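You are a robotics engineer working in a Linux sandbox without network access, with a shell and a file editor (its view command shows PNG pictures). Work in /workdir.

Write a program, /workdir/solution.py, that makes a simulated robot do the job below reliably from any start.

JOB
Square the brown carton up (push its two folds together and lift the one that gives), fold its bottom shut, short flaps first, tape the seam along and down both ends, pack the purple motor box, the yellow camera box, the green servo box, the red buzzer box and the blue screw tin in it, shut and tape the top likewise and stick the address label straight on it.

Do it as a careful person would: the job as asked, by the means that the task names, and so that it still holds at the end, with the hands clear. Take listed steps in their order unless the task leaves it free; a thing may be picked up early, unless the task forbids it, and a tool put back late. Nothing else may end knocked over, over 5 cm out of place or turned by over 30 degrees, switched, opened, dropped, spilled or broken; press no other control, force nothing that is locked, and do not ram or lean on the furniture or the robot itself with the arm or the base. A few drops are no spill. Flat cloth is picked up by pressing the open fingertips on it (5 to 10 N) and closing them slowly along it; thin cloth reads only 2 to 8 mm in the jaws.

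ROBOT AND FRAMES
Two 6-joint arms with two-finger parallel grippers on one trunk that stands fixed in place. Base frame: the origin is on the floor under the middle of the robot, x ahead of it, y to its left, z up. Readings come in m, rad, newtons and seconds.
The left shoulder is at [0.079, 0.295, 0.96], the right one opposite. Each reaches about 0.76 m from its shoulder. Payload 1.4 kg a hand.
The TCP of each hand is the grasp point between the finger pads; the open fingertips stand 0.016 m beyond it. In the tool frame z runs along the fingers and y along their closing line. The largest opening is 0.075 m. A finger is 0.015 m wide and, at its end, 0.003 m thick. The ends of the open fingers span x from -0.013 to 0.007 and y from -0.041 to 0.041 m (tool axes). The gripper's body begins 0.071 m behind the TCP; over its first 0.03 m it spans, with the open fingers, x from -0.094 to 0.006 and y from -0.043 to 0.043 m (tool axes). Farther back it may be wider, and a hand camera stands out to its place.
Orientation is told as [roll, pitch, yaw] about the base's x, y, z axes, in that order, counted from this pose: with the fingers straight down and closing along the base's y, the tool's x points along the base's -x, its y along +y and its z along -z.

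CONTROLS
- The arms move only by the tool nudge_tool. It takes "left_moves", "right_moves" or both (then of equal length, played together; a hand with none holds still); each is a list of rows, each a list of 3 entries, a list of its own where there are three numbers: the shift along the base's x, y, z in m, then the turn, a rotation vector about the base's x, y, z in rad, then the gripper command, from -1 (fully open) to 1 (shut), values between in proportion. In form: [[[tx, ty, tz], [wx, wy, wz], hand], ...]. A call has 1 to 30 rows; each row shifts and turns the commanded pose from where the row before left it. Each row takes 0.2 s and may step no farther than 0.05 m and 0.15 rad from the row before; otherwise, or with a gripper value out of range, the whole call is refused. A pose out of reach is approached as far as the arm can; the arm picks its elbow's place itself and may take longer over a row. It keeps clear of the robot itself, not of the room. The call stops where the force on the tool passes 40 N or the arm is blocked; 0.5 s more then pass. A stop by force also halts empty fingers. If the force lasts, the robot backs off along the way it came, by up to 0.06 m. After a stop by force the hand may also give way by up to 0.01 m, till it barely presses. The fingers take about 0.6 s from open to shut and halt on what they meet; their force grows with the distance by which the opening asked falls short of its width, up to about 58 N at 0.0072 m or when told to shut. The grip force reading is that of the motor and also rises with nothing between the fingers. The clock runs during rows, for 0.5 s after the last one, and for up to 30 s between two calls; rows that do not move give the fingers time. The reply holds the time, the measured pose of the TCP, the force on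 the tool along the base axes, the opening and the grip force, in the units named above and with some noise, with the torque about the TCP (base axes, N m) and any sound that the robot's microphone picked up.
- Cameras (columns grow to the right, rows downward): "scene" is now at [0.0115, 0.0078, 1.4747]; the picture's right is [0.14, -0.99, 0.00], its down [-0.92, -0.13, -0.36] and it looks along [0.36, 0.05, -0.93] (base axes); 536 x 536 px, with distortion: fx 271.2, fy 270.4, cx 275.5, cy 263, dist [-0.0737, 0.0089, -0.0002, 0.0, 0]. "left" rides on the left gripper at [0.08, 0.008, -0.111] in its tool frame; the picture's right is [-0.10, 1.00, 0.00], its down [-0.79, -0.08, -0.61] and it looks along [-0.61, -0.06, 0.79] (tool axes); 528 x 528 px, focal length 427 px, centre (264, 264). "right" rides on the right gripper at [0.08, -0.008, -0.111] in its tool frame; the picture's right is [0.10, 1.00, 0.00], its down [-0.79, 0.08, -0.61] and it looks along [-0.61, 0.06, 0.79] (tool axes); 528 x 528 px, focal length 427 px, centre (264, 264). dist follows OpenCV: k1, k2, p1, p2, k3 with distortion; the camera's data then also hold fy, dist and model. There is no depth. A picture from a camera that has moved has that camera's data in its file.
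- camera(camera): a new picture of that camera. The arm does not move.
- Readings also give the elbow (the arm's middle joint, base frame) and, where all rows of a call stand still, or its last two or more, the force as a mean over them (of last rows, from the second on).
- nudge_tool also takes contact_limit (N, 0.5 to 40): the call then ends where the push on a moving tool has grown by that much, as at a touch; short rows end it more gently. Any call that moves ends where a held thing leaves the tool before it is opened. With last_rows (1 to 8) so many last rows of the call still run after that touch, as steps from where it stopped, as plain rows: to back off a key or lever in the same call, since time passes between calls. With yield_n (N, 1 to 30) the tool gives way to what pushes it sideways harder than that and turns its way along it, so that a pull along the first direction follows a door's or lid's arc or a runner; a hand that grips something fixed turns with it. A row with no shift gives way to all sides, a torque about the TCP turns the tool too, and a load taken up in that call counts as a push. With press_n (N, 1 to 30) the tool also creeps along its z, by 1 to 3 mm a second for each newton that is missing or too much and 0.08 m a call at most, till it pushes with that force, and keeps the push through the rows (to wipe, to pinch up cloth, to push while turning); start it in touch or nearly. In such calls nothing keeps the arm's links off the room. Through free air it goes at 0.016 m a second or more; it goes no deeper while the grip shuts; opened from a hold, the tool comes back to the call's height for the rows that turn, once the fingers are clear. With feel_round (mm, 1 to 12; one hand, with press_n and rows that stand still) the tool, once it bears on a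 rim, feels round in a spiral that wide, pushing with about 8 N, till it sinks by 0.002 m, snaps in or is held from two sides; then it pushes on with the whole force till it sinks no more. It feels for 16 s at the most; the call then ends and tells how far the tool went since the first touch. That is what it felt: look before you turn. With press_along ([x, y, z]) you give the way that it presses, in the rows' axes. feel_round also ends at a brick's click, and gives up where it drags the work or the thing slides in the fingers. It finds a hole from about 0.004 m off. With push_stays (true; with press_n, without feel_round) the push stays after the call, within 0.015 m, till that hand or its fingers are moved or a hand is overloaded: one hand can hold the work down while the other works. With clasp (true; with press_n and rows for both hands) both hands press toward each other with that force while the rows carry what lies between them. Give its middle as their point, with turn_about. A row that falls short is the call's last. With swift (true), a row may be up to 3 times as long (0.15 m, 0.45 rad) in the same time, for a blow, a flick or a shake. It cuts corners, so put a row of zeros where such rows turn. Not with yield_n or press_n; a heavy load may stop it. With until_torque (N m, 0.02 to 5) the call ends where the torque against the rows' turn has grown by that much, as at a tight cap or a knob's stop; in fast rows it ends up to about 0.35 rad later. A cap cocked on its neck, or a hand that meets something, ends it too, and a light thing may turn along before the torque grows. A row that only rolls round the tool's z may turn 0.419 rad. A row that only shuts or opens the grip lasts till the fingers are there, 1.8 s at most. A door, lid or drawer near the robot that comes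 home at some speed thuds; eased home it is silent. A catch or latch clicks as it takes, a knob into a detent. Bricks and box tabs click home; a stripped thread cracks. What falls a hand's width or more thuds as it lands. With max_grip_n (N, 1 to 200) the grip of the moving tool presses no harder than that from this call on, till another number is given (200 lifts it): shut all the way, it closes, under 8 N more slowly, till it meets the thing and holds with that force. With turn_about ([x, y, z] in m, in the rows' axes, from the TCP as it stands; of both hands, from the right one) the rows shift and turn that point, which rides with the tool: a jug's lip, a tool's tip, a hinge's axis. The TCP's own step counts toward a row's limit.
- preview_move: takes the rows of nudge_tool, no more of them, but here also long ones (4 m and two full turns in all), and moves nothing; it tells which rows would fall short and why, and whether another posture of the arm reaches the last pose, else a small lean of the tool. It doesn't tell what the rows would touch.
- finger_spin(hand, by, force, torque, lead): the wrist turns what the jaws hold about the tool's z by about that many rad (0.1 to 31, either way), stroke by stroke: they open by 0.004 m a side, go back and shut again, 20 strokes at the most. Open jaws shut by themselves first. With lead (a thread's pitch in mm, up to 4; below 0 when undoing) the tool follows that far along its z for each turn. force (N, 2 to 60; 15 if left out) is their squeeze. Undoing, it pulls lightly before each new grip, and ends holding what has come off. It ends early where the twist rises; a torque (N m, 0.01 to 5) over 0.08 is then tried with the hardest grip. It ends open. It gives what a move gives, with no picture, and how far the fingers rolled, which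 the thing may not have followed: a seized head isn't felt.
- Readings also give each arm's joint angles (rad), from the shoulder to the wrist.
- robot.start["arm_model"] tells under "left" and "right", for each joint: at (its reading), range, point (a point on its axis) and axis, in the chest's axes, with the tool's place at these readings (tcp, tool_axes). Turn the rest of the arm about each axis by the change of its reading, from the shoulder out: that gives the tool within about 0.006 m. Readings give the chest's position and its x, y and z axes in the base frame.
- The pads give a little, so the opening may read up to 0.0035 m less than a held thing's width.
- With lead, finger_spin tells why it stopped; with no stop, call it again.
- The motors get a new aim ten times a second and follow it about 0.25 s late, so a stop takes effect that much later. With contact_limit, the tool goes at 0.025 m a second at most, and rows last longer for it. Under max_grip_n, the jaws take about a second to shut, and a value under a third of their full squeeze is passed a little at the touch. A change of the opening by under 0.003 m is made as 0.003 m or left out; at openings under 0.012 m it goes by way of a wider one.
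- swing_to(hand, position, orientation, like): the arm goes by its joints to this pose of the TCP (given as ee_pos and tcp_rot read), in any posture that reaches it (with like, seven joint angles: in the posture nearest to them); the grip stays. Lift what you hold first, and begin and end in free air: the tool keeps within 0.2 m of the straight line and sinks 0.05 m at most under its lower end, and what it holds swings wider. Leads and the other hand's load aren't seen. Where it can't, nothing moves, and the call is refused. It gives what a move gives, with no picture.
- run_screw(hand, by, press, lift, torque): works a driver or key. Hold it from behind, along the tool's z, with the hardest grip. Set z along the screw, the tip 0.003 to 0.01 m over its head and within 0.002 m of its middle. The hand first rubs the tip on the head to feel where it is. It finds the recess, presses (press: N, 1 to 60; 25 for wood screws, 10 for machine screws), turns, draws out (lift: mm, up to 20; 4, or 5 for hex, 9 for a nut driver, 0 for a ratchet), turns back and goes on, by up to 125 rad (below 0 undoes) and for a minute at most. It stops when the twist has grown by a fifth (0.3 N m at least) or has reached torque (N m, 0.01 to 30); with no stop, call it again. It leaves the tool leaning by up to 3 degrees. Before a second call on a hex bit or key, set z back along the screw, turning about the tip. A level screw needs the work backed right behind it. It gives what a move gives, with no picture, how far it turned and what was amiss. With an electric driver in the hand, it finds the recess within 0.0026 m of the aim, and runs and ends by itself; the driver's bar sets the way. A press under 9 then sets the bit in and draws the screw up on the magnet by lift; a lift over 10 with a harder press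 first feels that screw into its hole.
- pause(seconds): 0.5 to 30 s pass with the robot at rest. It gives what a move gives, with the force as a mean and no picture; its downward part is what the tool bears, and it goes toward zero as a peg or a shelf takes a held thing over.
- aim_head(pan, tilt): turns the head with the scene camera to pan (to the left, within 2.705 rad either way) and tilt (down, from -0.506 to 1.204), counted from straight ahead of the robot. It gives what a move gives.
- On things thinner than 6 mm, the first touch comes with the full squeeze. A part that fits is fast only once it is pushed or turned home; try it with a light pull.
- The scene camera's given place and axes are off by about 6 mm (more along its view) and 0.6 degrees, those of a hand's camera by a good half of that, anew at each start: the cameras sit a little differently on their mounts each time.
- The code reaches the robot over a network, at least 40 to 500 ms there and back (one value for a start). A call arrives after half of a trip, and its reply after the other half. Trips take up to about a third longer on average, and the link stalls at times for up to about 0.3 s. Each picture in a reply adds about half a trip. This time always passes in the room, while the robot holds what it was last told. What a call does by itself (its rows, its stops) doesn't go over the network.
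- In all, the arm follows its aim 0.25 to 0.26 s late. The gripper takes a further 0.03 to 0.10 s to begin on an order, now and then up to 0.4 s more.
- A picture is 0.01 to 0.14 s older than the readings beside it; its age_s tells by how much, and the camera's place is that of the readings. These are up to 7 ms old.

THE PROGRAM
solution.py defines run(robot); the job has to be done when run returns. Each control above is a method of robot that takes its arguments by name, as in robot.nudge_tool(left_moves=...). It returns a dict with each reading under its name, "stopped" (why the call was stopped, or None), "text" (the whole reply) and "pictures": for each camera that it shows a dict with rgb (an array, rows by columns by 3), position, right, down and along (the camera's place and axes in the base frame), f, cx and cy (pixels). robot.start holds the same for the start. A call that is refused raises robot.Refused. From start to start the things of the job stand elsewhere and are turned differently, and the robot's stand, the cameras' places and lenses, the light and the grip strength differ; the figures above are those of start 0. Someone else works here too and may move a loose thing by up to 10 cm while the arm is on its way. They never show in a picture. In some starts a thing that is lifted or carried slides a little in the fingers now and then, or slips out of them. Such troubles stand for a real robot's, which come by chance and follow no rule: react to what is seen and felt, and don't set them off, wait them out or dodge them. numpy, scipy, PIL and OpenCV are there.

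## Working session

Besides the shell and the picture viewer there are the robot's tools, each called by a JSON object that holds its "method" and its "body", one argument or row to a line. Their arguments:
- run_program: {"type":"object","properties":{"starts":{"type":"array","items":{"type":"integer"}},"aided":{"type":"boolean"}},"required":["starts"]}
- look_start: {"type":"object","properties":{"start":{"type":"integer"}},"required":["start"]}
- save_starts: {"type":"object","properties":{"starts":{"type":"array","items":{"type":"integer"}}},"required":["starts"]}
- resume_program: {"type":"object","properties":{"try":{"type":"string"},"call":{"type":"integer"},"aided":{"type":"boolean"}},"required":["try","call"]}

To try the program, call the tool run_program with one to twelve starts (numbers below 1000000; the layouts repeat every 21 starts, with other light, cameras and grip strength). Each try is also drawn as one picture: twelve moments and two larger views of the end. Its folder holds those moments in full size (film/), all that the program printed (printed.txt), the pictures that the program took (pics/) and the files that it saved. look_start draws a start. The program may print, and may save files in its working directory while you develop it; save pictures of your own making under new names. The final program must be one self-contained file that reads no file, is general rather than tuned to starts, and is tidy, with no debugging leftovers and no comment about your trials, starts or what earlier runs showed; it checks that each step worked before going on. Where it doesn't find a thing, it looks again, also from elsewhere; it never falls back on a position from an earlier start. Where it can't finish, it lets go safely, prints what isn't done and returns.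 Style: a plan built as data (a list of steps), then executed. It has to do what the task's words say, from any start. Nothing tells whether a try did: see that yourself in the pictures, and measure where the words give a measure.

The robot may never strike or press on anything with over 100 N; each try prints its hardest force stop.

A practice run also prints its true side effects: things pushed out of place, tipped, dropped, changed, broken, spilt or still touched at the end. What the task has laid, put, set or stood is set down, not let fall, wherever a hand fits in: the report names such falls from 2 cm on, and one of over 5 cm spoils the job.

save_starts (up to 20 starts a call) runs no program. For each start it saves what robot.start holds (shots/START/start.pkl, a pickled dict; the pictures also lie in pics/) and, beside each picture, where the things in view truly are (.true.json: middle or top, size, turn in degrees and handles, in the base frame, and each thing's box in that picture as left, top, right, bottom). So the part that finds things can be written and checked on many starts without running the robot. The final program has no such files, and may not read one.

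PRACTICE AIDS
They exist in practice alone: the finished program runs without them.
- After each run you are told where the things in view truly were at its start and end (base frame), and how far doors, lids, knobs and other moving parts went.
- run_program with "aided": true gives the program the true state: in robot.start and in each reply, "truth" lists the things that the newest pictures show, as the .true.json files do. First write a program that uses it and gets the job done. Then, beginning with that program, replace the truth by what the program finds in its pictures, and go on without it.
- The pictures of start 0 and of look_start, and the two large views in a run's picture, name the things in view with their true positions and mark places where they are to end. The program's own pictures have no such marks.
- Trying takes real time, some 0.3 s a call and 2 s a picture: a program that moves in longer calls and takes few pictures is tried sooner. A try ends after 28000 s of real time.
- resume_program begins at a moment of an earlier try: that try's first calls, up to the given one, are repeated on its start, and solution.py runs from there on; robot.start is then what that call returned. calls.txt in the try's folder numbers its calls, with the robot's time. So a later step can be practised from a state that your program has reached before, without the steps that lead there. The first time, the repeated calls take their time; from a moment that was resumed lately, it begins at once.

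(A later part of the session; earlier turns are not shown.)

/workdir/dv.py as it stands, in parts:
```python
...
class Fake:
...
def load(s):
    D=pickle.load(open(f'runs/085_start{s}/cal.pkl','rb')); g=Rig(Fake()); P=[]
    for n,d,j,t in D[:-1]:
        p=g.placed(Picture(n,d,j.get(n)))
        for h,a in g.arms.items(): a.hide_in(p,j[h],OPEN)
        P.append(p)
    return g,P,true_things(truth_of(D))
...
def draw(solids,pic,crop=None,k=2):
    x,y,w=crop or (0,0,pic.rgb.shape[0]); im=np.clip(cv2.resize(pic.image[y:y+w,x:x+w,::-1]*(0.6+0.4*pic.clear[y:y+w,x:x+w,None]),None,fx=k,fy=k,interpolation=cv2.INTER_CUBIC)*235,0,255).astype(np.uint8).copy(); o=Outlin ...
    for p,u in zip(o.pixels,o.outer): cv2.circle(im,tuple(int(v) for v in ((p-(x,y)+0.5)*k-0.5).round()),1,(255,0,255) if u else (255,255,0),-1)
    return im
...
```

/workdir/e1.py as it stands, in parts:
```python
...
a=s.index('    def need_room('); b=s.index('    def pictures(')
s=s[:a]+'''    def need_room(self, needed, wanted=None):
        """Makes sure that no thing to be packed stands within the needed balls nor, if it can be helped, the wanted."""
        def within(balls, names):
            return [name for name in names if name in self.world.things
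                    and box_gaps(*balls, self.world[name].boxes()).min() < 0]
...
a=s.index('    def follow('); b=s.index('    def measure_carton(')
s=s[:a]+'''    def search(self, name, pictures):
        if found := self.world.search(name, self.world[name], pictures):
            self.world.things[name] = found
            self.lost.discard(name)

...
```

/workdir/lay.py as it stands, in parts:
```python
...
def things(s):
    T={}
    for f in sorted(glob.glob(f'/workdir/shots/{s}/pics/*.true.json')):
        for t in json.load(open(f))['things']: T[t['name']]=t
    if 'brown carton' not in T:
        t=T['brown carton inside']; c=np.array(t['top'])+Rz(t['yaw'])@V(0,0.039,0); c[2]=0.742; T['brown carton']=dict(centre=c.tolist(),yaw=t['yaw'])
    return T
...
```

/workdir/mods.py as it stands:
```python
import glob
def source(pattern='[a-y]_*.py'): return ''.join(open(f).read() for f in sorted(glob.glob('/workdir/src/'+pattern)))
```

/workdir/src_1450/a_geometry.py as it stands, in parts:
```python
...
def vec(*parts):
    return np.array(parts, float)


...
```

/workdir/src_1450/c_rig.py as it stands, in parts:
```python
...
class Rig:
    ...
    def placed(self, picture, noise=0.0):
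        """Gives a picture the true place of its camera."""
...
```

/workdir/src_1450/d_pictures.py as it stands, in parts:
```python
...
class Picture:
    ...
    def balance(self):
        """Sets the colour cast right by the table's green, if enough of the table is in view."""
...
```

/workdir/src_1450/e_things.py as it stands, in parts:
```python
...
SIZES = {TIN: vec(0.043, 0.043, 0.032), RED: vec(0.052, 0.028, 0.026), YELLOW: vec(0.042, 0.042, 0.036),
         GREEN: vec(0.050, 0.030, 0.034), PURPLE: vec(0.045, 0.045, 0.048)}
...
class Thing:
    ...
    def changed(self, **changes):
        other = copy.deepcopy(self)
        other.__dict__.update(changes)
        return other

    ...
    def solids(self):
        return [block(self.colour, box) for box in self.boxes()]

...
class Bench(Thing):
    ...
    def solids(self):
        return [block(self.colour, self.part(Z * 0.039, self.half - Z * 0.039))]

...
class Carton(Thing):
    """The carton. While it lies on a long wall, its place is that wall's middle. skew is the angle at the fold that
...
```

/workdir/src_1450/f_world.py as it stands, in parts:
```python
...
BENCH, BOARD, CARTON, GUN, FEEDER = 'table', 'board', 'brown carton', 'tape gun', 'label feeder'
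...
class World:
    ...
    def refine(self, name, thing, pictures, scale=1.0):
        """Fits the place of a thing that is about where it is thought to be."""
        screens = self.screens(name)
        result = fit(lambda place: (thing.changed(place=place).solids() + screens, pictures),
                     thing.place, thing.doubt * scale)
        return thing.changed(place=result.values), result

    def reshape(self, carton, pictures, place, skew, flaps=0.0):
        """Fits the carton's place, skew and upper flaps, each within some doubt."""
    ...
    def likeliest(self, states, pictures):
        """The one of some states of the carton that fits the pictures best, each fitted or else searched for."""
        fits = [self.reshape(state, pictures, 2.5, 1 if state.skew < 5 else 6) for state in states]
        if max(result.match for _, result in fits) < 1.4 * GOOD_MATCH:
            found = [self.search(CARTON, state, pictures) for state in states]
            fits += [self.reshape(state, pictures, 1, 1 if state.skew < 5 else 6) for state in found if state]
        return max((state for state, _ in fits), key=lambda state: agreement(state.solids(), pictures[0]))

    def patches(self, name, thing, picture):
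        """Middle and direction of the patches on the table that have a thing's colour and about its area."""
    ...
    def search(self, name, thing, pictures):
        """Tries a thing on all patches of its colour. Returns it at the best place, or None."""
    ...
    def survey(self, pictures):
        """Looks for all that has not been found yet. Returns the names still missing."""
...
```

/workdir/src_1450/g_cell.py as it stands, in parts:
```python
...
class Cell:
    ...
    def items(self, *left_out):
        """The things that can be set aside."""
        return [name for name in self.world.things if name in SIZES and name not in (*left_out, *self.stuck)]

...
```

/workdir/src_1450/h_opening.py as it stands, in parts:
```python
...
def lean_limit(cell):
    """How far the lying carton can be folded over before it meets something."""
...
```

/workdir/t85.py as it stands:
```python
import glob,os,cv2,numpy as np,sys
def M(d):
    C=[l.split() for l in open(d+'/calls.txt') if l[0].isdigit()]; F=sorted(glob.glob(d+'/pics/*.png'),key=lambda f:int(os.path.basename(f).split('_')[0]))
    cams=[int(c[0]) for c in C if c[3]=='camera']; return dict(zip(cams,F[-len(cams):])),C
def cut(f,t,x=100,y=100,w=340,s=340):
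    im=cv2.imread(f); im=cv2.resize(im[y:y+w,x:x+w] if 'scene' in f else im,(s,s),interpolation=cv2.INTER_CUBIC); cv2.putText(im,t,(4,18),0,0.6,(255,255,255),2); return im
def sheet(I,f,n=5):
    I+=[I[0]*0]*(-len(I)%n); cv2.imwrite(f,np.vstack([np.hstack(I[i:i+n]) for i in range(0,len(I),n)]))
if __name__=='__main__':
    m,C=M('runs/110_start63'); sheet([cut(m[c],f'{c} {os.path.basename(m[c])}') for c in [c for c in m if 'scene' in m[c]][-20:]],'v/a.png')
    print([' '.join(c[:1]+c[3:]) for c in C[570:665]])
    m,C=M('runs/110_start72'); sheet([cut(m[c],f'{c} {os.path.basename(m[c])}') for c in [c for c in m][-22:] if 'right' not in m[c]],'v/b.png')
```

View /workdir/v/a.png

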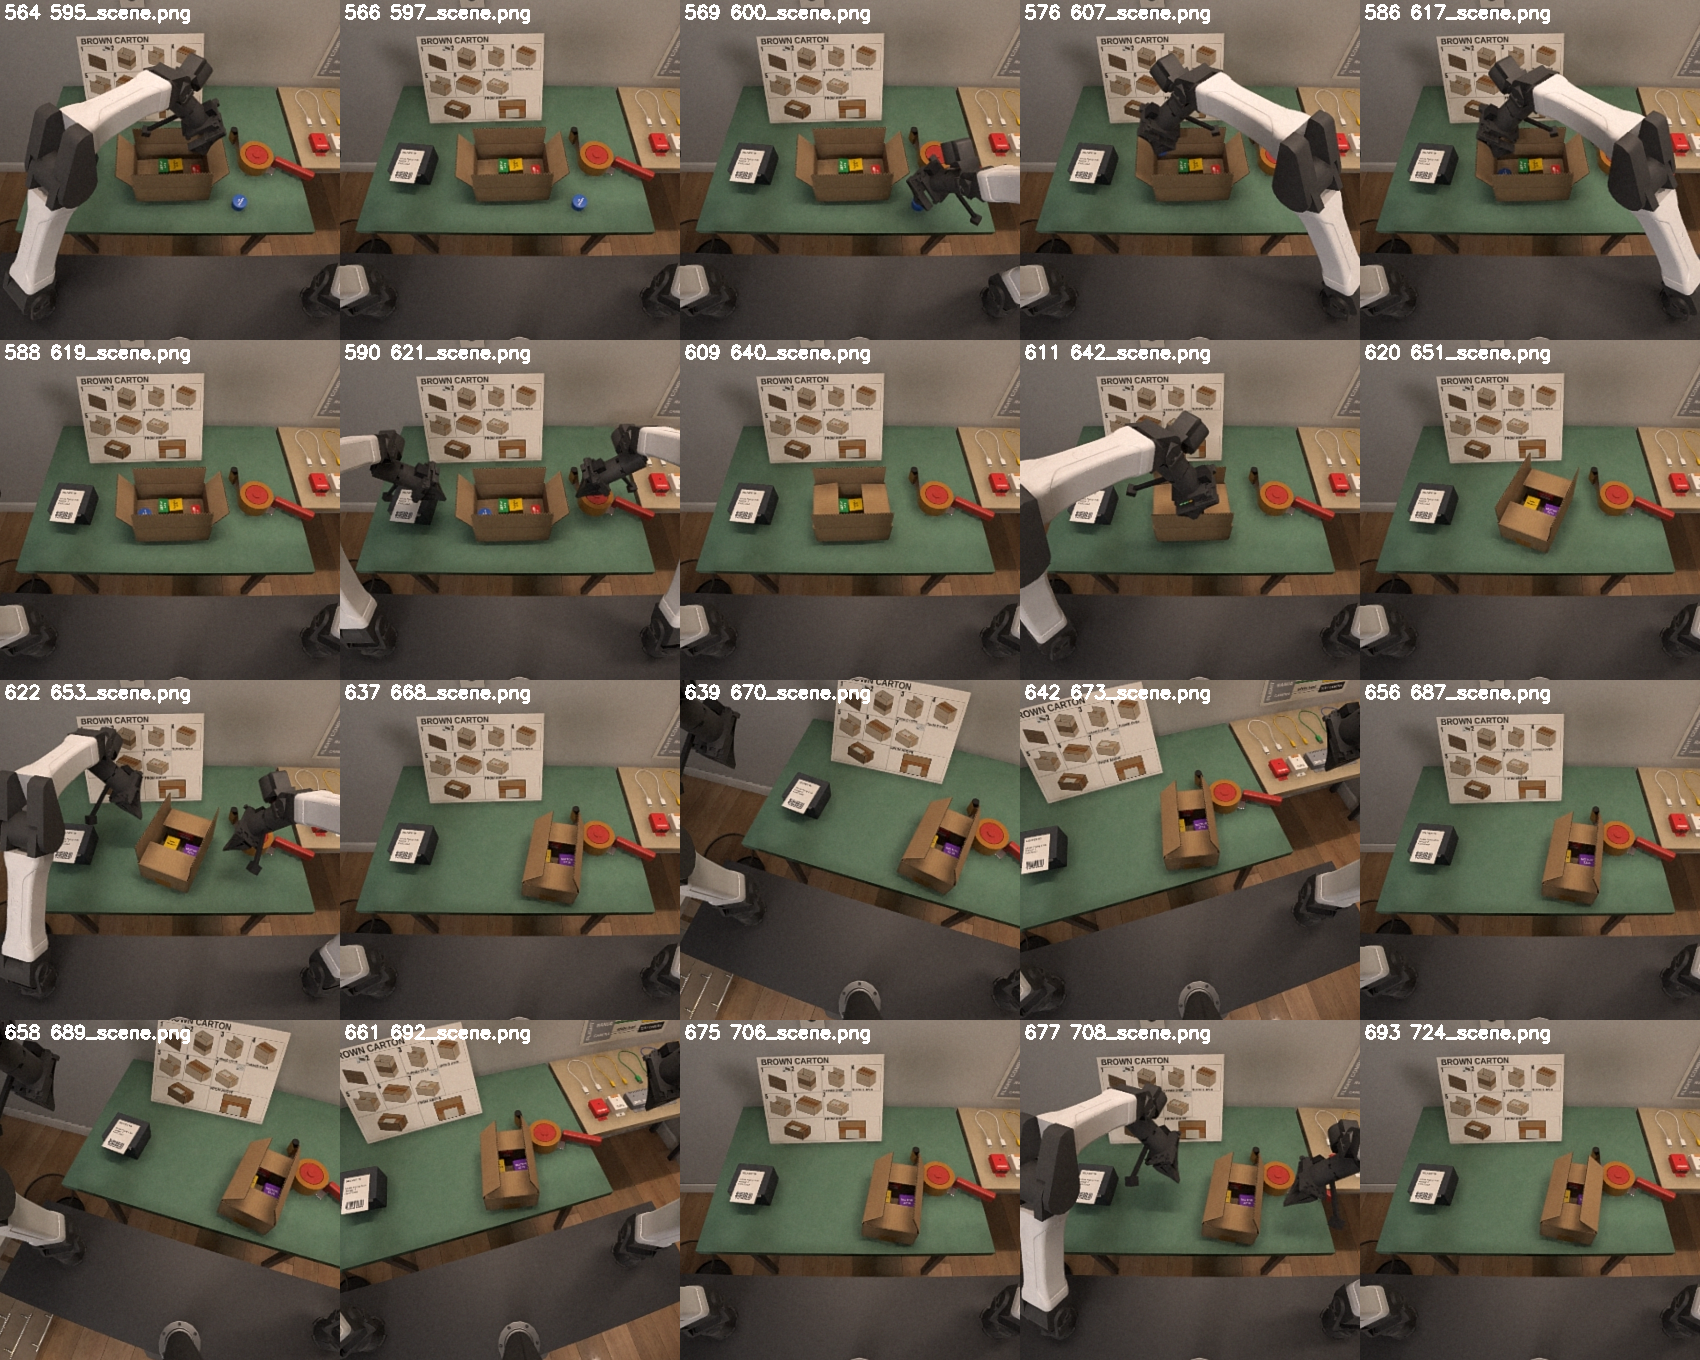

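View /workdir/v/b.png

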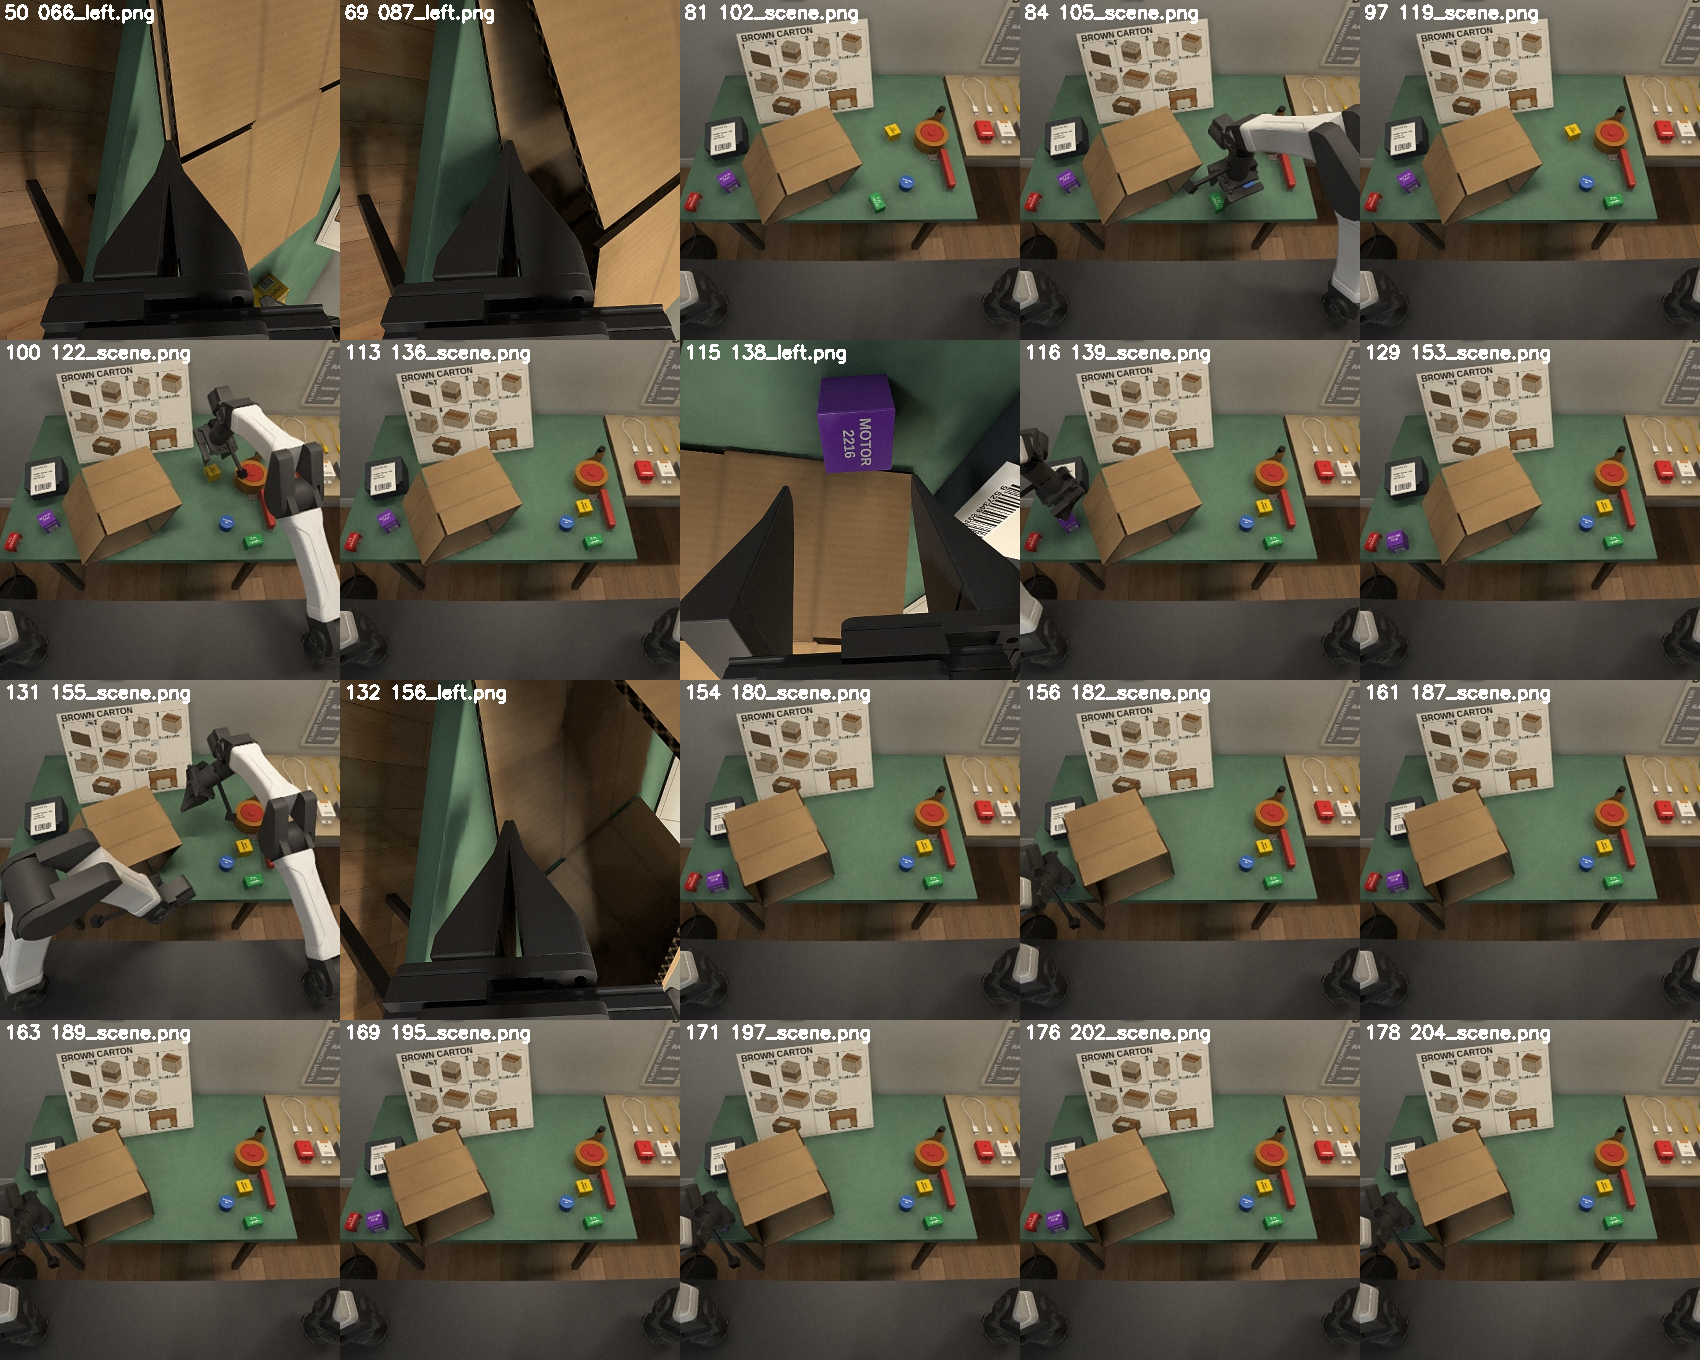

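```bash
cd /workdir; cat dv.py | head -80; sed -n 1,400p src/d_*.py | sed -n 95,256p; grep -n "class Carton" -A112 src/e_*.py; nproc
```

```text
"""dev helpers: exec the modules, load calibration data, draw overlays"""
import mods,pickle,time,os
exec(mods.source(os.environ.get('MODS','[a-y]_*.py')))
np.set_printoptions(precision=4,suppress=True,linewidth=170)
class Fake:
    def __init__(s): s.start=pickle.load(open('/workdir/shots/0/start.pkl','rb'))
def truth_of(D):
    T={}
    for d in D:
        for t in d[3]: T[t['name']]=t
    return T
def true_things(T):
    o={n:vec(*T[n]['centre'][:2],T[n]['yaw']) for n in SIZES if n in T}
    for k,n,d in((CARTON,'brown carton',180),(FEEDER,'address label',-90),(GUN,'red tape gun',0)):
        if n in T: o[k]=vec(*T[n]['centre'][:2],T[n]['yaw']+d)
    return o
def load(s):
    D=pickle.load(open(f'runs/085_start{s}/cal.pkl','rb')); g=Rig(Fake()); P=[]
    for n,d,j,t in D[:-1]:
        p=g.placed(Picture(n,d,j.get(n)))
        for h,a in g.arms.items(): a.hide_in(p,j[h],OPEN)
        P.append(p)
    return g,P,true_things(truth_of(D))
def errs(w,o,align=False):
    K=[k for k in o if k in w.things]; A=np.array([w[k].place for k in K]); B=np.array([o[k] for k in K]); a=0; t=0
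    if align:
        a0,b0=A[:,:2].mean(0),B[:,:2].mean(0); u,v=A[:,:2]-a0,B[:,:2]-b0; a=np.degrees(np.arctan2((u[:,0]*v[:,1]-u[:,1]*v[:,0]).sum(),(u*v).sum())); A=np.c_[u@yawed(a)[:2,:2].T+b0,A[:,2]+a]
    return ' '.join(f"{k.split()[0][:3]} {d[0]*1000:.0f},{d[1]*1000:.0f},{0 if k==TIN else wrap(d[2],360 if k not in SIZES else 180 if k in(RED,GREEN) else 90):.0f}" for k,d in zip(K,A-B))
def draw(solids,pic,crop=None,k=2):
    x,y,w=crop or (0,0,pic.rgb.shape[0]); im=np.clip(cv2.resize(pic.image[y:y+w,x:x+w,::-1]*(0.6+0.4*pic.clear[y:y+w,x:x+w,None]),None,fx=k,fy=k,interpolation=cv2.INTER_CUBIC)*235,0,255).astype(np.uint8).copy(); o=Outline(solids,pic)
    for p,u in zip(o.pixels,o.outer): cv2.circle(im,tuple(int(v) for v in ((p-(x,y)+0.5)*k-0.5).round()),1,(255,0,255) if u else (255,255,0),-1)
    return im
def sheet(ims,cols,size=None):
    if size: ims=[cv2.resize(i,(size,size*i.shape[0]//i.shape[1]),interpolation=cv2.INTER_AREA) for i in ims]
    ims=ims+[ims[0]*0]*(-len(ims)%cols); cv2.imwrite('/workdir/v/a.png',np.vstack([np.hstack(ims[i:i+cols]) for i in range(0,len(ims),cols)]))
def layout(s):
    W=pickle.load(open('/workdir/v/worlds.pkl','rb'))[s]; mk={BENCH:Bench,BOARD:Board,CARTON:Carton,GUN:Gun,FEEDER:Feeder}
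    return World({k:(mk[k]() if k in mk else Item(k)).changed(place=p) for k,p in W.items()})
def topview(w,tag='',marks=(),S=400):
    im=np.full((int(0.66*S),int(1.1*S),3),255,np.uint8); px=lambda P:np.round(np.c_[(0.55-P[:,1])*S,(0.86-P[:,0])*S]).astype(np.int32)
    C={'table':(200,230,200),'card':(120,160,200),'purple':(160,40,140),'yellow':(0,220,220),'green':(0,150,0),'red':(0,0,220),'blue':(220,60,0),'tape':(0,120,220),'white':(190,190,190),'dark':(0,0,0),None:(60,60,60)}
    for t in sorted(w.things.values(),key=lambda t:t.height):
        for so in t.solids(): h=cv2.convexHull(px(so.corners.reshape(-1,3))); cv2.fillConvexPoly(im,h,C[so.colour]); cv2.polylines(im,[h],True,(70,70,70),1)
    for x in(.3,.5,.7):
        for y in(-.3,0,.3): cv2.drawMarker(im,tuple(int(v) for v in px(np.array([[x,y]]))[0]),(255,0,255),0,6)
    for m in marks: cv2.circle(im,tuple(int(v) for v in px(np.array([m]))[0]),3,(0,0,0),-1)
    cv2.putText(im,str(tag),(5,20),0,0.6,(0,0,0),2); return im
import sys
class _L(pickle.Unpickler):
    def find_class(s,m,n): return globals()[n] if n in globals() and isinstance(globals()[n],type) and not m.startswith(('numpy','builtins','scipy','copyreg')) else super().find_class(m,n)
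    def persistent_load(s,i): return None
def ck(name): return _L(open('/workdir/runs/'+name+'.pkl','rb')).load()
import json,pv
def pic_at(run,call,cell):
    f=pv.files('/workdir/runs/'+run)[call]; d=json.load(open(f[:-4]+'.json')); d['rgb']=cv2.imread(f)[...,::-1].copy()
    p=cell.rig.placed(Picture('scene',d,None)); p.balance(); return p
def pics_at(run,calls,cell,opening=0.0):
    """pictures with the arms hidden as far as the hand pictures tell"""
    F=pv.files('/workdir/runs/'+run); P=[]; Q={}
    for c in calls:
        f=F[c]; d=json.load(open(f[:-4]+'.json')); d['rgb']=cv2.imread(f)[...,::-1].copy(); n=f[:-4].split('_')[-1]
        p=Picture(n,d,None)
        if n!='scene':
            e=cell.rig.eye[n]; R=p.R@e[1].T; p.joints=Q[n]=Arm(n).joints(p.p-R@e[0],R)
        P.append(cell.rig.placed(p)); p.balance()
    for p in P:
        for n,q in Q.items(): cell.rig.arms[n].hide_in(p,q+cell.rig.arms[n].slack(q),opening)
    return P
    return cv2.remap(image, pixels[..., 0], pixels[..., 1], cv2.INTER_LINEAR).reshape(shape + image.shape[2:])


def block(colour, box):
    signs = np.array([[(x, y, z) for x, y in ((-1, -1), (1, -1), (1, 1), (-1, 1))] for z in (-1, 1)])
    return Solid(colour, box.centre + (signs * box.half) @ box.axes.T)


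def drum(colour, centre, axes, radius, height):
    ring = heading(np.arange(0, 360, 12)) * radius * 1.003
    return Solid(colour, centre + np.array([ring - Z * height / 2, ring + Z * height / 2]) @ axes.T)


def faces(corners):
    """Outward normals and a point of each face: the sides, then the two ends."""
    low, high = corners
    normals = np.cross(np.roll(low, -1, 0) - low, high - low)
    up = np.cross(low[1] - low[0], low[2] - low[1])
    normals, points = unit(np.vstack([normals, -up, up])), np.vstack([low, low[0], high[0]])
    return normals * np.sign(((points - corners.mean((0, 1))) * normals).sum(1))[:, None], points


def entry(corners, eye, rays):
    """Where along each ray it enters a solid; infinite where it misses."""
    normals, points = faces(corners)
    slope = rays @ normals.T + 1e-12
    t = ((points - eye) * normals).sum(1) / slope
    enter, leave = np.where(slope < 0, t, 0).max(1), np.where(slope > 0, t, np.inf).min(1)
    return np.where(enter < leave, enter, np.inf)


class Outline:
    """Points along the edges that bound the coloured solids in one picture. Solids of no colour only hide others."""

    def __init__(self, solids, picture):
        rows, first = [], 0
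        for index, (colour, corners) in enumerate(solids):
            k, (normals, points) = corners.shape[1], faces(corners)
            front, pixels = ((picture.p - points) * normals).sum(1) > 0, picture.project(corners.reshape(-1, 3))
            for i in range(k if colour else 0):
                j = (i + 1) % k
                for a, b, face in ((i, j, k), (k + i, k + j, k + 1), (j, k + j, j)):
                    if front[i] != front[face]:
                        count = norm(pixels[a] - pixels[b]) / (3 if picture.name == 'scene' else 7)
                        count = min(int(count + 0.4 + 0.3 * (i % 3)), 80)
                        rows += [(index, first + a, first + b, (n + 0.5) / count) for n in range(count)]
            first += 2 * k
        rows = np.array(rows).reshape(-1, 4)
        owner, self.a, self.b = rows[:, :3].T.astype(int)
        self.u = rows[:, 3:]
        points = self.points(solids)
        pixels = picture.project(points)
        normals = unit(picture.project(self.points(solids, 0.01)) - pixels + 1e-9)[:, ::-1] * (1, -1)
        middles = picture.project(np.array([solid.corners.mean((0, 1)) for solid in solids]))
        normals *= np.sign(((pixels - middles[owner]) * normals).sum(1))[:, None]
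        rays, beside = points - picture.p, picture.rays(pixels + 2 * normals)
        colours = np.array([solid.colour or '' for solid in solids])[owner]
        bare, shown, outer = (np.ones(len(rows), bool) for _ in range(3))
        for index, (colour, corners) in enumerate(solids):
            free = (owner == index) | (entry(corners, picture.p, rays) > 1 - 0.001 / norm(rays))
            bare, shown = bare & (free | (not colour)), shown & free
            outer &= (colours != colour) | np.isinf(entry(corners, picture.p, beside))
        if len(rows):
            shown &= (rays @ picture.R[:, 2] > 0.04) & (sample(picture.clear, pixels - 3 * normals) > 0.9)
            shown &= sample(picture.clear, pixels + 3 * normals) > 0.9
        self.seen = shown.sum() / max(bare.sum(), 1)
        self.a, self.b, self.u, self.pixels, self.normals, self.colours, self.outer = (
            values[shown] for values in (self.a, self.b, self.u, pixels, normals, colours, outer))

    def points(self, solids, ahead=0.0):
        corners = np.concatenate([solid.corners.reshape(-1, 3) for solid in solids])
        return corners[self.a] + (corners[self.b] - corners[self.a]) * (self.u + ahead)

    def offsets(self, solids, picture):
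        """How far (px) each point has moved outwards since the outline was drawn."""
        return ((picture.project(self.points(solids)) - self.pixels) * self.normals).sum(1)

    def evidence(self, picture, reach):
        """For each point and each half pixel across the outline: the contrast, and how much it looks like its edge."""
        across = np.arange(-2 * reach - 4, 2 * reach + 5) / 2
        pixels = self.pixels[:, None] + across[:, None] * self.normals[:, None]
        if not len(pixels):
            return np.zeros((2, 0, len(across) - 8))
        along = self.normals[:, None, ::-1] * (1, -1) * (0.7 if picture.name == 'scene' else 1.5)
        shade = sum(sample(picture.image, pixels + k * along) for k in (-1, 0, 1)) / 3
        contrast = norm(shade[:, 6:-2] - shade[:, 2:-6])
        like = np.zeros(pixels.shape[:2])
        for colour in set(self.colours):
            like[self.colours == colour] = sample(picture.likeness(colour), pixels[self.colours == colour])
        inside, outside = like[:, :-8], like[:, 8:]
        crest = np.minimum(contrast / (cv2.dilate(contrast, np.ones((1, 7))) + 1e-6), 1) ** 4
        fitting = np.where(self.outer[:, None], inside * (1 - 0.6 * outside), 0.6 * np.minimum(inside + outside, 1))
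        return np.array([contrast, contrast ** 2 / (contrast ** 2 + 0.07 ** 2) * crest * fitting])


def agreement(solids, picture):
    """How much of the edges and the area of the coloured solids shows in a picture, less what does not."""
    area, colour = np.zeros_like(picture.clear), solids[0].colour
    for solid in solids:
        pixels = picture.project(solid.corners.reshape(-1, 3)).round().astype(np.int32)
        cv2.fillConvexPoly(area, cv2.convexHull(pixels), int(solid.colour == colour))
    edges = Outline(solids, picture).evidence(picture, 1)[1].max(1)
    return (edges - 0.3).sum() + (area * picture.clear * (picture.likeness(colour) - 0.5)).sum() / 20


def linearise(stage, values, spread):
    """The outlines at some values, and how their points move (px) with each value, in units of its spread."""
    solids, pictures = stage(values)
    outlines = [Outline(solids, picture) for picture in pictures]
    columns = []
    for change in np.diag(spread * 0.01):
        solids, pictures = stage(values + change)
        columns.append(np.concatenate([o.offsets(solids, p) for o, p in zip(outlines, pictures)]) / 0.01)
    return outlines, stage(values)[1], np.array(columns).T


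def best_shift(slopes, scores, prior, width):
    """Searches the change of the values that lays the most points on edges, by a shrinking cloud of guesses."""
    rng, size, reach = np.random.default_rng(1), slopes.shape[1], scores.shape[1] // 2
    mean, cloud = np.zeros(size), np.eye(size) * width ** 2
    for _ in range(14):
        blur = np.clip(0.7 * np.sqrt(np.median(((slopes @ cloud) * slopes).sum(1))), 1, 16)
        soft = np.tanh(cv2.GaussianBlur(scores, (int(3 * blur) * 2 + 1, 1), blur) * blur ** 0.7)
        guesses = rng.multivariate_normal(mean, cloud, 150 * size)
        where = np.clip((2 * guesses @ slopes.T).round().astype(int) + reach, 0, 2 * reach)
        merit = 0.6 * soft[np.arange(len(slopes)), where].sum(1) - ((guesses - prior) ** 2).sum(1) / 2
        elite = guesses[np.argsort(-merit)[:12 * size]]
        mean, cloud = elite.mean(0), 0.75 * np.atleast_2d(np.cov(elite.T)) + 0.25 * cloud
    return mean


def fit(stage, expected, spread, searches=(1, 0.4), polishes=(2, 1.2), start=None):
    """Finds the values for which stage(values), a pair of solids and pictures, shows the best matching outlines."""
    expected, spread = np.array(expected, float), np.array(spread, float)
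    values = expected if start is None else start
    for width in searches:
        outlines, pictures, slopes = linearise(stage, values, spread)
        if len(slopes) < 8:
            return Fit(values, 0.0, 0.0)
        reach = int(np.clip(2.5 * width * np.percentile(norm(slopes), 90), 4, 70))
        scores = np.vstack([o.evidence(p, reach)[1] for o, p in zip(outlines, pictures)])
        some = slice(None, None, 1 + len(slopes) // 900)
        values = values + spread * best_shift(slopes[some], scores[some], (expected - values) / spread, width)
    for scale in polishes:
        outlines, pictures, slopes = linearise(stage, values, spread)
        if len(slopes) < 8:
            return Fit(values, 0.0, 0.0)
        reach = int(2 * scale + 1)
        contrast, scores = np.concatenate([o.evidence(p, reach) for o, p in zip(outlines, pictures)], 1)
        across, rows = np.arange(-2 * reach, 2 * reach + 1) / 2, np.arange(len(slopes))
        peak = (scores / (1 + (across / (2 * scale)) ** 2))[:, 1:-1].argmax(1) + 1
        left, top, right = (contrast[rows, peak + k] for k in (-1, 0, 1))
        found = across[peak] + np.clip((right - left) / np.maximum(2 * top - left - right, 1e-6), -2, 2) / 4
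        outer, change = np.concatenate([o.outer for o in outlines]), np.zeros(len(values))
        for _ in range(6):
            near = scores[rows, peak] / (1 + ((found - slopes @ change) / (0.6 * scale)) ** 2)
            weighted = slopes.T * near * np.where(outer, 1.0, 0.5)
            change = np.linalg.solve(weighted @ slopes + np.eye(len(values)),
                                     weighted @ found + (expected - values) / spread)
        values = values + spread * change
    return Fit(values, near[outer].sum() / max(outer.sum(), 8), max(o.seen for o in outlines))

169:class Carton(Thing):
170-    """The carton. While it lies on a long wall, its place is that wall's middle. skew is the angle at the fold that
171-    gives (90 when square). flaps holds the angles (0 straight on, 90 shut) of the flaps at -z and at +z, each in the
172-    order of the walls at -y, +x, +y and -x. When it stands, +z is the upper end."""
173-
174-    colour, doubt = 'card', vec(0.008, 0.008, 3)
175-
176-    def __init__(self):
177-        super().__init__()
178-        self.lying, self.skew, self.flaps = True, 2.0, np.zeros((2, 4))
179-
180-    @property
181-    def height(self):
182-        return 0.004 if self.lying else 0.048 if self.flaps[0, 0] > 80 else LONG_HINGE + FLAP
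183-
184-    @property
185-    def mark(self):
186-        return vec(-cos(self.skew), 0, sin(self.skew)) * WIDTH / 2 * self.lying
187-
188-    @property
189-    def area(self):
190-        return 0.09 if self.lying else 0.06
191-
192-    def yaws(self, long_side):
193-        return long_side + vec(0, 180) if self.skew < 10 else self.place[2] + np.arange(-80, 81, 20)
194-
195-    def pose(self):
196-        p, R = super().pose()
197-        return (p + R @ self.mark, R @ about(X, 90)) if self.lying else (p, R)
198-
199-    def credit(self, picture):
200-        """The flat carton shows which way round it lies by the dark slots between its upper flaps."""
201-        if self.skew > 10:
202-            return 1.0
203-        p, R = Thing.pose(self)
204-        x, y = np.meshgrid(np.linspace(-0.009, 0.009, 13), np.outer((-1, 1), np.linspace(0.055, 0.11, 8)))
205-        slots = p + np.stack([x + LENGTH / 2 - WIDTH, y, 0 * x + 0.006], -1) @ R.T
206-        shade = sample(picture.image, picture.project(slots))
207-        return 0.7 + np.median(1 - shade[..., 0].min(1) / shade[..., 0].max(1))
208-
209-    def side(self, direction):
210-        """Index, upper hinge and outward normal of the wall that faces most nearly in a direction."""
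211-        walls = self.boxes()[::3]
212-        i = int(np.argmax([wall.axes[:, 2] @ direction for wall in walls]))
213-        return i, walls[i].centre + Z * walls[i].half[0], walls[i].axes[:, 2]
214-
215-    def tape_shares(self, picture):
216-        """How much of the upper seam, and of its run down the near wall, is more vivid than the card beside it."""
217-        middle, along = self.pose()[0], self.side(-X)[2]
218-        seam = middle + HALF[2] * Z + times(np.linspace(-0.1, 0.1, 11), along)
219-        leg = middle + HALF[0] * along + times(np.linspace(0.016, 0.04, 4), Z)
220-        lanes = times(vec(0, 0.05, -0.05), np.cross(Z, along))
221-        vivid = [sample(picture.hsv, picture.project(points[:, None] + lanes))[..., 1] for points in (seam, leg)]
222-        return [np.mean(lane[:, 0] - lane[:, 1:].max(1) > 0.1) for lane in vivid]
223-
224-    def with_flap(self, side, angle):
225-        other = self.changed()
226-        other.flaps[1, side] = angle
227-        return other
228-
229-    def boxes(self):
230-        """Each wall, followed by its two flaps."""
231-        (p, R), across = self.pose(), heading(180 - self.skew) * WIDTH
232-        folds = [(X * LENGTH * a + across * b) / 2 for a, b in ((-1, -1), (1, -1), (1, 1), (-1, 1), (-1, -1))]
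233-        plates = []
234-        for i, (a, b) in enumerate(zip(folds, folds[1:])):
235-            along, hinge = unit(b - a), SHORT_HINGE if i % 2 else LONG_HINGE
236-            out, half = vec(along[1], -along[0], 0), norm(b - a) / 2
237-            middle = (a + b) / 2 + out * (CARD / 2 + 0.0005 * (i % 2))
238-            plates.append(Box(p + R @ middle, R @ np.array([Z, along, out]).T, vec(hinge, half, CARD / 2)))
239-            for end, angle in zip((-Z, Z), self.flaps[:, i]):
240-                up = end * cos(angle) - out * sin(angle)
241-                plates.append(Box(p + R @ (middle + end * hinge + up * FLAP / 2),
242-                                  R @ np.array([up, along, end * sin(angle) + out * cos(angle)]).T,
243-                                  vec(FLAP / 2, half - 0.0035, CARD / 2)))
244-        return plates
245-
2
```

```bash
cd /workdir; cat src/c_*.py | sed -n 1,173p
```

```text
# ---------------------------------------------------------------------------------------------------------------------
# The robot: moves and pictures in the calibrated frame
# ---------------------------------------------------------------------------------------------------------------------

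class Rig:
    """Sends moves to the robot and keeps track of what each hand was last told."""

    def __init__(self, robot):
        self.robot, self.reply, self.sounds = robot, dict(robot.start), []
        self.arms = {hand: Arm(hand) for hand in SIDE}
        self.head_mount = np.zeros(6)
        self.width = {hand: self.opening(hand) for hand in SIDE}
        self.aim, self.order, self.eye, self.fresh, self.gains = {}, {}, {}, {}, {}
        for hand in SIDE:
            self.take_over(hand)
            (p, R), camera = self.read_pose(hand), Picture(hand, robot.start['pictures'][hand], None)
            self.eye[hand] = (camera.p - p) @ R, R.T @ camera.R

    def call(self, control, **arguments):
        try:
            reply = getattr(self.robot, control)(**arguments)
        except self.robot.Refused as refusal:
            raise Trouble(f'a call was refused: {refusal}') from None
        self.reply.update(reply)
        if control != 'camera':
            self.fresh.clear()
        self.sounds += [str(value) for key, value in reply.items() if 'heard' in key]
        return reply

    def opening(self, hand):
        return self.reply[hand + '_opening']

    def read_joints(self, hand):
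        return np.delete(self.reply[hand + '_joint angles'], 2)

    def read_pose(self, hand):
        turn = Rotation.from_euler('xyz', self.reply[hand + '_tcp_rot']).as_matrix()
        return np.array(self.reply[hand + '_ee_pos']), turn @ DOWN

    def joints(self, hand):
        return self.read_joints(hand) + self.arms[hand].slack(self.read_joints(hand))

    def pose(self, hand):
        return self.arms[hand].true_pose(self.read_pose(hand), self.read_joints(hand))

    def place_of(self, hand, spot=TIP):
        p, R = self.pose(hand)
        return p + R @ spot

    def take_over(self, hand):
        """After a stop the command of either hand is where that hand stands."""
        self.aim[hand], self.order[hand] = self.pose(hand), self.read_pose(hand)

    def off_course(self, hand):
        """Whether a free, empty hand rests farther from its order than the joints' friction accounts for."""
        (p, R), (p0, R0) = self.read_pose(hand), self.order[hand]
        return norm(p - p0) > 0.01 or norm(unspin(R @ R0.T)) > 0.05

    def renew_aim(self, hand):
        """After a change to the arm's model the same order means another aim."""
        self.aim[hand] = self.arms[hand].true_pose(self.order[hand], self.read_joints(hand))

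    def picture(self, name):
        """A camera's picture; it is taken anew once the robot has moved."""
        if name not in self.fresh:
            self.fresh[name] = self.call('camera', camera=name)['pictures'][name]
        joints = None if name == 'scene' else self.read_joints(name)
        picture = self.placed(Picture(name, self.fresh[name], joints, self.gains.get(name, 1.0)))
        self.gains[name] = picture.balance()
        for hand, arm in self.arms.items():
            arm.hide_in(picture, self.joints(hand), self.opening(hand))
        return picture

    def placed(self, picture, noise=0.0):
        """Gives a picture the true place of its camera."""
        (p, R), mount = picture.reading, self.head_mount
        if picture.name != 'scene':
            arm = self.arms[picture.name]
            (p, R), mount = arm.true_pose((p, R), picture.joints, noise), arm.mount
        picture.p, picture.R = p + R @ mount[:3], R @ spin(mount[3:])
        return picture

    def track(self, ways, step, turn):
        """Cuts the hands' lists of waypoints into equally many short steps."""
        now = {hand: self.aim[hand] + (self.width[hand],) for hand in ways}
        track = {hand: [] for hand in ways}
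        for i in range(max(map(len, ways.values()))):
            legs = {}
            for hand, way in ways.items():
                goal, (p, R, width) = way[min(i, len(way) - 1)], now[hand]
                require(np.isfinite(goal[0]).all(), 'a pose is out of reach')
                legs[hand] = goal[0] - p, unspin(goal[1] @ R.T), goal[2] if len(goal) > 2 else width
            count = int(max(max(norm(d) / step, norm(w) / turn) for d, w, _ in legs.values()) - 1e-6) + 1
            for hand, (d, w, width) in legs.items():
                for _ in range(count):
                    now[hand] = now[hand][0] + d / count, spin(w / count) @ now[hand][1], width
                    track[hand].append(now[hand])
        return track

    def move(self, ways, step=0.035, turn=0.12, hold=0, **options):
        """Moves one or both hands along straight lines through waypoints. Returns why it stopped short, if it did."""
        track = self.track({hand: way if isinstance(way, list) else [way] for hand, way in ways.items()}, step, turn)
        rows, orders = {hand: [] for hand in ways}, {hand: [] for hand in ways}
        for hand, arm in ((hand, self.arms[hand]) for hand in ways):
            track[hand] += track[hand][-1:] * hold
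            last, order = self.aim[hand], self.order[hand]
            for goal in track[hand]:
                new = order
                if norm(goal[0] - last[0]) + np.abs(goal[1] - last[1]).max() > 1e-7:
                    q = arm.joints(*goal[:2])
                    new = arm.reading_for(goal, q if np.isfinite(q).all() else self.joints(hand))
                rows[hand].append([(new[0] - order[0]).tolist(), unspin(new[1] @ order[1].T).round(9).tolist(),
                                   float(np.clip(1 - 2 * goal[2] / OPEN, -1, 1))])
                orders[hand].append(new)
                last, order = goal, new
        count = len(next(iter(rows.values())))
        for first in range(0, count, 30):
            end = min(first + 30, count)
            reply = self.call('nudge_tool', **{hand + '_moves': rows[hand][first:end] for hand in ways}, **options)
            short = any('out of reach' in key for key in reply)
            for hand in ways:
                self.aim[hand], self.width[hand] = track[hand][end - 1][:2], track[hand][end - 1][2]
                self.order[hand] = orders[hand][end - 1]
            if reply['stopped'] or short:
                for hand in SIDE if reply['stopped'] else ways:
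                    self.take_over(hand)
                return reply['stopped'] or 'cut short, out of reach'
        return None

    def go(self, ways, **options):
        stopped = self.move(ways, **options)
        require(not stopped, f'a move was {stopped}')

    def nudge(self, hand, shift, **options):
        return self.move({hand: shifted(self.aim[hand], shift)}, **options)

    def jaws(self, hand, width, **options):
        self.move({hand: self.aim[hand] + (width,)}, hold=3, **options)
        return self.opening(hand)


class Servo:
    """Moves hands in short calls and learns from each by how much the soft joints leave them behind."""

    def __init__(self, rig, limit=0.025):
        self.rig, self.limit = rig, limit
        self.lead = {hand: np.zeros(3) for hand in SIDE}
        self.miss = {hand: np.zeros(3) for hand in SIDE}

    def go(self, goals, step=0.008, **options):
        stopped = self.rig.move({hand: shifted(goal, self.lead[hand]) for hand, goal in goals.items()}, step, **options)
        require(not stopped or 'left the tool' in stopped, f'a move was {stopped}')
        for hand, goal in goals.items():
            self.miss[hand] = self.rig.pose(hand)[0] - goal[0]
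            self.lead[hand] = np.clip(self.lead[hand] - 0.8 * self.miss[hand] * (not stopped), -self.limit, self.limit)

    def follow(self, hand, way, step=0.015):
        for pose in way:
            self.go({hand: pose}, step)

    def press(self, ways, forces, spot=TIP, step=0.01, **options):
        """Moves along waypoints while the world pushes a spot of each hand with a force, which sets the depth."""
        self.rig.go({hand: [self.rig.arms[hand].pressing(shifted(pose, self.lead[hand]), forces[hand], spot)
                            for pose in way] for hand, way in ways.items()}, step=step, **options)
        for hand, way in ways.items():
            miss, normal = self.rig.pose(hand)[0] - way[-1][0], unit(forces[hand])
            self.miss[hand] = miss - normal * (miss @ normal)
            self.lead[hand] = np.clip(self.lead[hand] - 0.6 * self.miss[hand], -self.limit, self.limit)

    def worst(self):
        return max(norm(miss) for miss in self.miss.values())
```

```bash
cd /workdir; cat > t86.py <<'E'
from dv import *
import t85
def P(run,call,cell):
    f=t85.M('runs/'+run)[0][call]; d=json.load(open(f[:-4]+'.json')); d['rgb']=cv2.imread(f)[...,::-1].copy()
    p=cell.rig.placed(Picture('scene',d,None)); p.balance(); return p
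def start(run):
    cell=Cell(Fake()); m=t85.M('runs/'+run)[0]; c=[c for c in m if 'scene' in m[c]][0]
    cell.world.survey([P(run,c,cell)]); return cell
if __name__=='__main__':
  I=[]
  if sys.argv[1]=='63':
    run='110_start63'; cell=start(run); w=cell.world
    for n in SIZES: w.things.pop(n,None)
    p=P(run,620,cell)
    w.things[GUN]=w.search(GUN,w[GUN],[p])
    c=Carton().changed(lying=False,skew=90,flaps=np.array([[90.0]*4,[0,85,0,85]]),place=vec(.45,0,158))
    for k in range(2): c,r=w.reshape(c,[p],2,2,4); print(620,c.place,c.skew,c.flaps[1],r.match,r.seen)
    I.append(draw(c.solids(),p,(190,170,200),3))
    c.flaps[1,[0,2]]=52; w.things[CARTON]=c
    for call in (637,656,693):
        p=P(run,call,cell)
        print(call,'refine',w.refine(CARTON,c,[p])[1][1:], list(w.patches(CARTON,c,p)))
        f=w.search(CARTON,c,[p]); print('search',f and f.place)
        t=c.changed(place=vec(.41,-.11,168)); 
        print('true refine',w.refine(CARTON,t,[p],1.5)[1])
        t,r=w.reshape(t,[p],2,3,4); print(t.place,t.skew,t.flaps[1],r.match,r.seen)
        t,r=w.reshape(t,[p],2,3,8); print(t.place,t.skew,t.flaps[1],r.match,r.seen)
        I.append(draw(t.solids(),p,(190,170,200),3))
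    cv2.imwrite('v/a.png',np.vstack([np.hstack(I[:2]),np.hstack(I[2:])]))
  else:
    run='110_start72'; cell=start(run); w=cell.world; c=w[CARTON]; print(c.place)
    p=P(run,129,cell); c=w.likeliest([c.changed(skew=s) for s in (38,56,74)],[p]); print(c.place,c.skew); I.append(draw(c.solids(),p,(100,150,200),3))
    for call in (154,161,176):
        p=P(run,call,cell)
        for n in SIZES: w.things[n]=w.search(n,w[n],[p]) or w[n]
        c=w.likeliest([c.changed(skew=s) for s in (90,74)],[p]); print(call,c.place,c.skew)
        c,r=w.reshape(c,[p],2,8,0); print(call,c.place,c.skew,r.match); I.append(draw(c.solids(),p,(100,150,200),3))
    w.things[CARTON]=c; cell.padding=0; print({n:t.place for n,t in w.things.items()}); print(lean_limit(cell))
    pickle.dump({n:t.place for n,t in w.things.items()},open('v/w72.pkl','wb'))
    cv2.imwrite('v/b.png',np.vstack([np.hstack(I[:2]),np.hstack(I[2:])]))
E
(python t86.py 63 > a1.txt 2>&1 & python t86.py 72 > a2.txt 2>&1; wait); cat a1.txt a2.txt
```

```text
620 [  0.4536  -0.0085 155.2249] 87.5217423904507 [ 0.4098 83.0614 -1.6908 83.8223] 0.6340002554594916 1.0
620 [  0.4535  -0.0085 155.2105] 87.2469101931502 [ 0.4221 82.4308 -1.7888 83.625 ] 0.6391680954362553 1.0
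637 refine (np.float64(0.04422224831506603), np.float64(1.0)) [(array([ 0.445, -0.125,  0.   ]), 167.6609115600586)]
search [  0.4133  -0.1157 168.463 ]
true refine Fit(values=array([  0.4122,  -0.1155, 168.5132]), match=np.float64(0.5688563235816103), seen=np.float64(1.0))
[  0.4129  -0.1155 168.484 ] 90.26609022162734 [42.5807 83.6227 47.7026 84.1298] 0.6061741846604473 1.0
[  0.4128  -0.1155 168.4974] 89.65941784736128 [38.4022 86.1672 38.0368 84.3218] 0.6480796558558467 1.0
656 refine (np.float64(0.037628806104643996), np.float64(1.0)) [(array([ 0.4446, -0.1252,  0.    ]), 167.6192398071289)]
search [  0.4465  -0.1224 168.4867]
true refine Fit(values=array([  0.4123,  -0.1154, 168.4826]), match=np.float64(0.5758149070081352), seen=np.float64(1.0))
[  0.4132  -0.1156 168.4481] 89.58959912033576 [42.7491 83.7939 47.7005 84.2914] 0.5969931363234544 1.0
[  0.413   -0.1155 168.4559] 89.20319684677533 [38.1355 86.2362 40.2333 84.6688] 0.6454635321341493 1.0
693 refine (np.float64(0.058129783872907126), np.float64(1.0)) [(array([ 0.4414, -0.1205,  0.    ]), 167.00537872314453)]
search [  0.4131  -0.1121 167.3766]
true refine Fit(values=array([  0.4131,  -0.112 , 167.4015]), match=np.float64(0.5867672222307956), seen=np.float64(1.0))
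[  0.4137  -0.1121 167.3485] 89.39111888245917 [42.8304 83.6316 44.6273 85.2024] 0.629085590074181 1.0
[  0.4133  -0.112  167.3106] 89.5546691938751 [38.2884 85.8376 43.9865 86.0369] 0.6718077133234426 1.0
[  0.4438   0.206  114.1314]
[  0.4468   0.2173 116.3649] 50.60414160715259
154 [  0.4464   0.216  116.5881] 92.08325220876702
154 [  0.4465   0.2159 116.5832] 92.12697191642603 0.5411598710965891
161 [  0.4463   0.2161 116.5795] 92.03731500816014
161 [  0.4464   0.2159 116.5547] 92.10540536116058 0.5467033592909184
176 [  0.4463   0.2159 116.5481] 92.09646586515191
176 [  0.4463   0.2159 116.5493] 92.12529878491294 0.5399456640339718
{'table': array([0.6276, 0.0963, 0.1214]), 'board': array([ 0.7148,  0.1405, 10.9384]), 'brown carton': array([  0.4463,   0.2159, 116.5493]), 'tape gun': array([  0.555 ,  -0.2575, 363.4693]), 'label feeder': array([  0.5522,   0.4169, 195.0348]), 'purple motor box': array([ 0.3579,  0.4031, 20.337 ]), 'yellow camera box': array([  0.4758,  -0.2105, 100.4005]), 'green servo box': array([  0.3607,  -0.224 , 102.1214]), 'blue screw tin': array([  0.4229,  -0.1521, 225.2216]), 'red buzzer box': array([  0.3604,   0.4838, 173.5421])}
133
```

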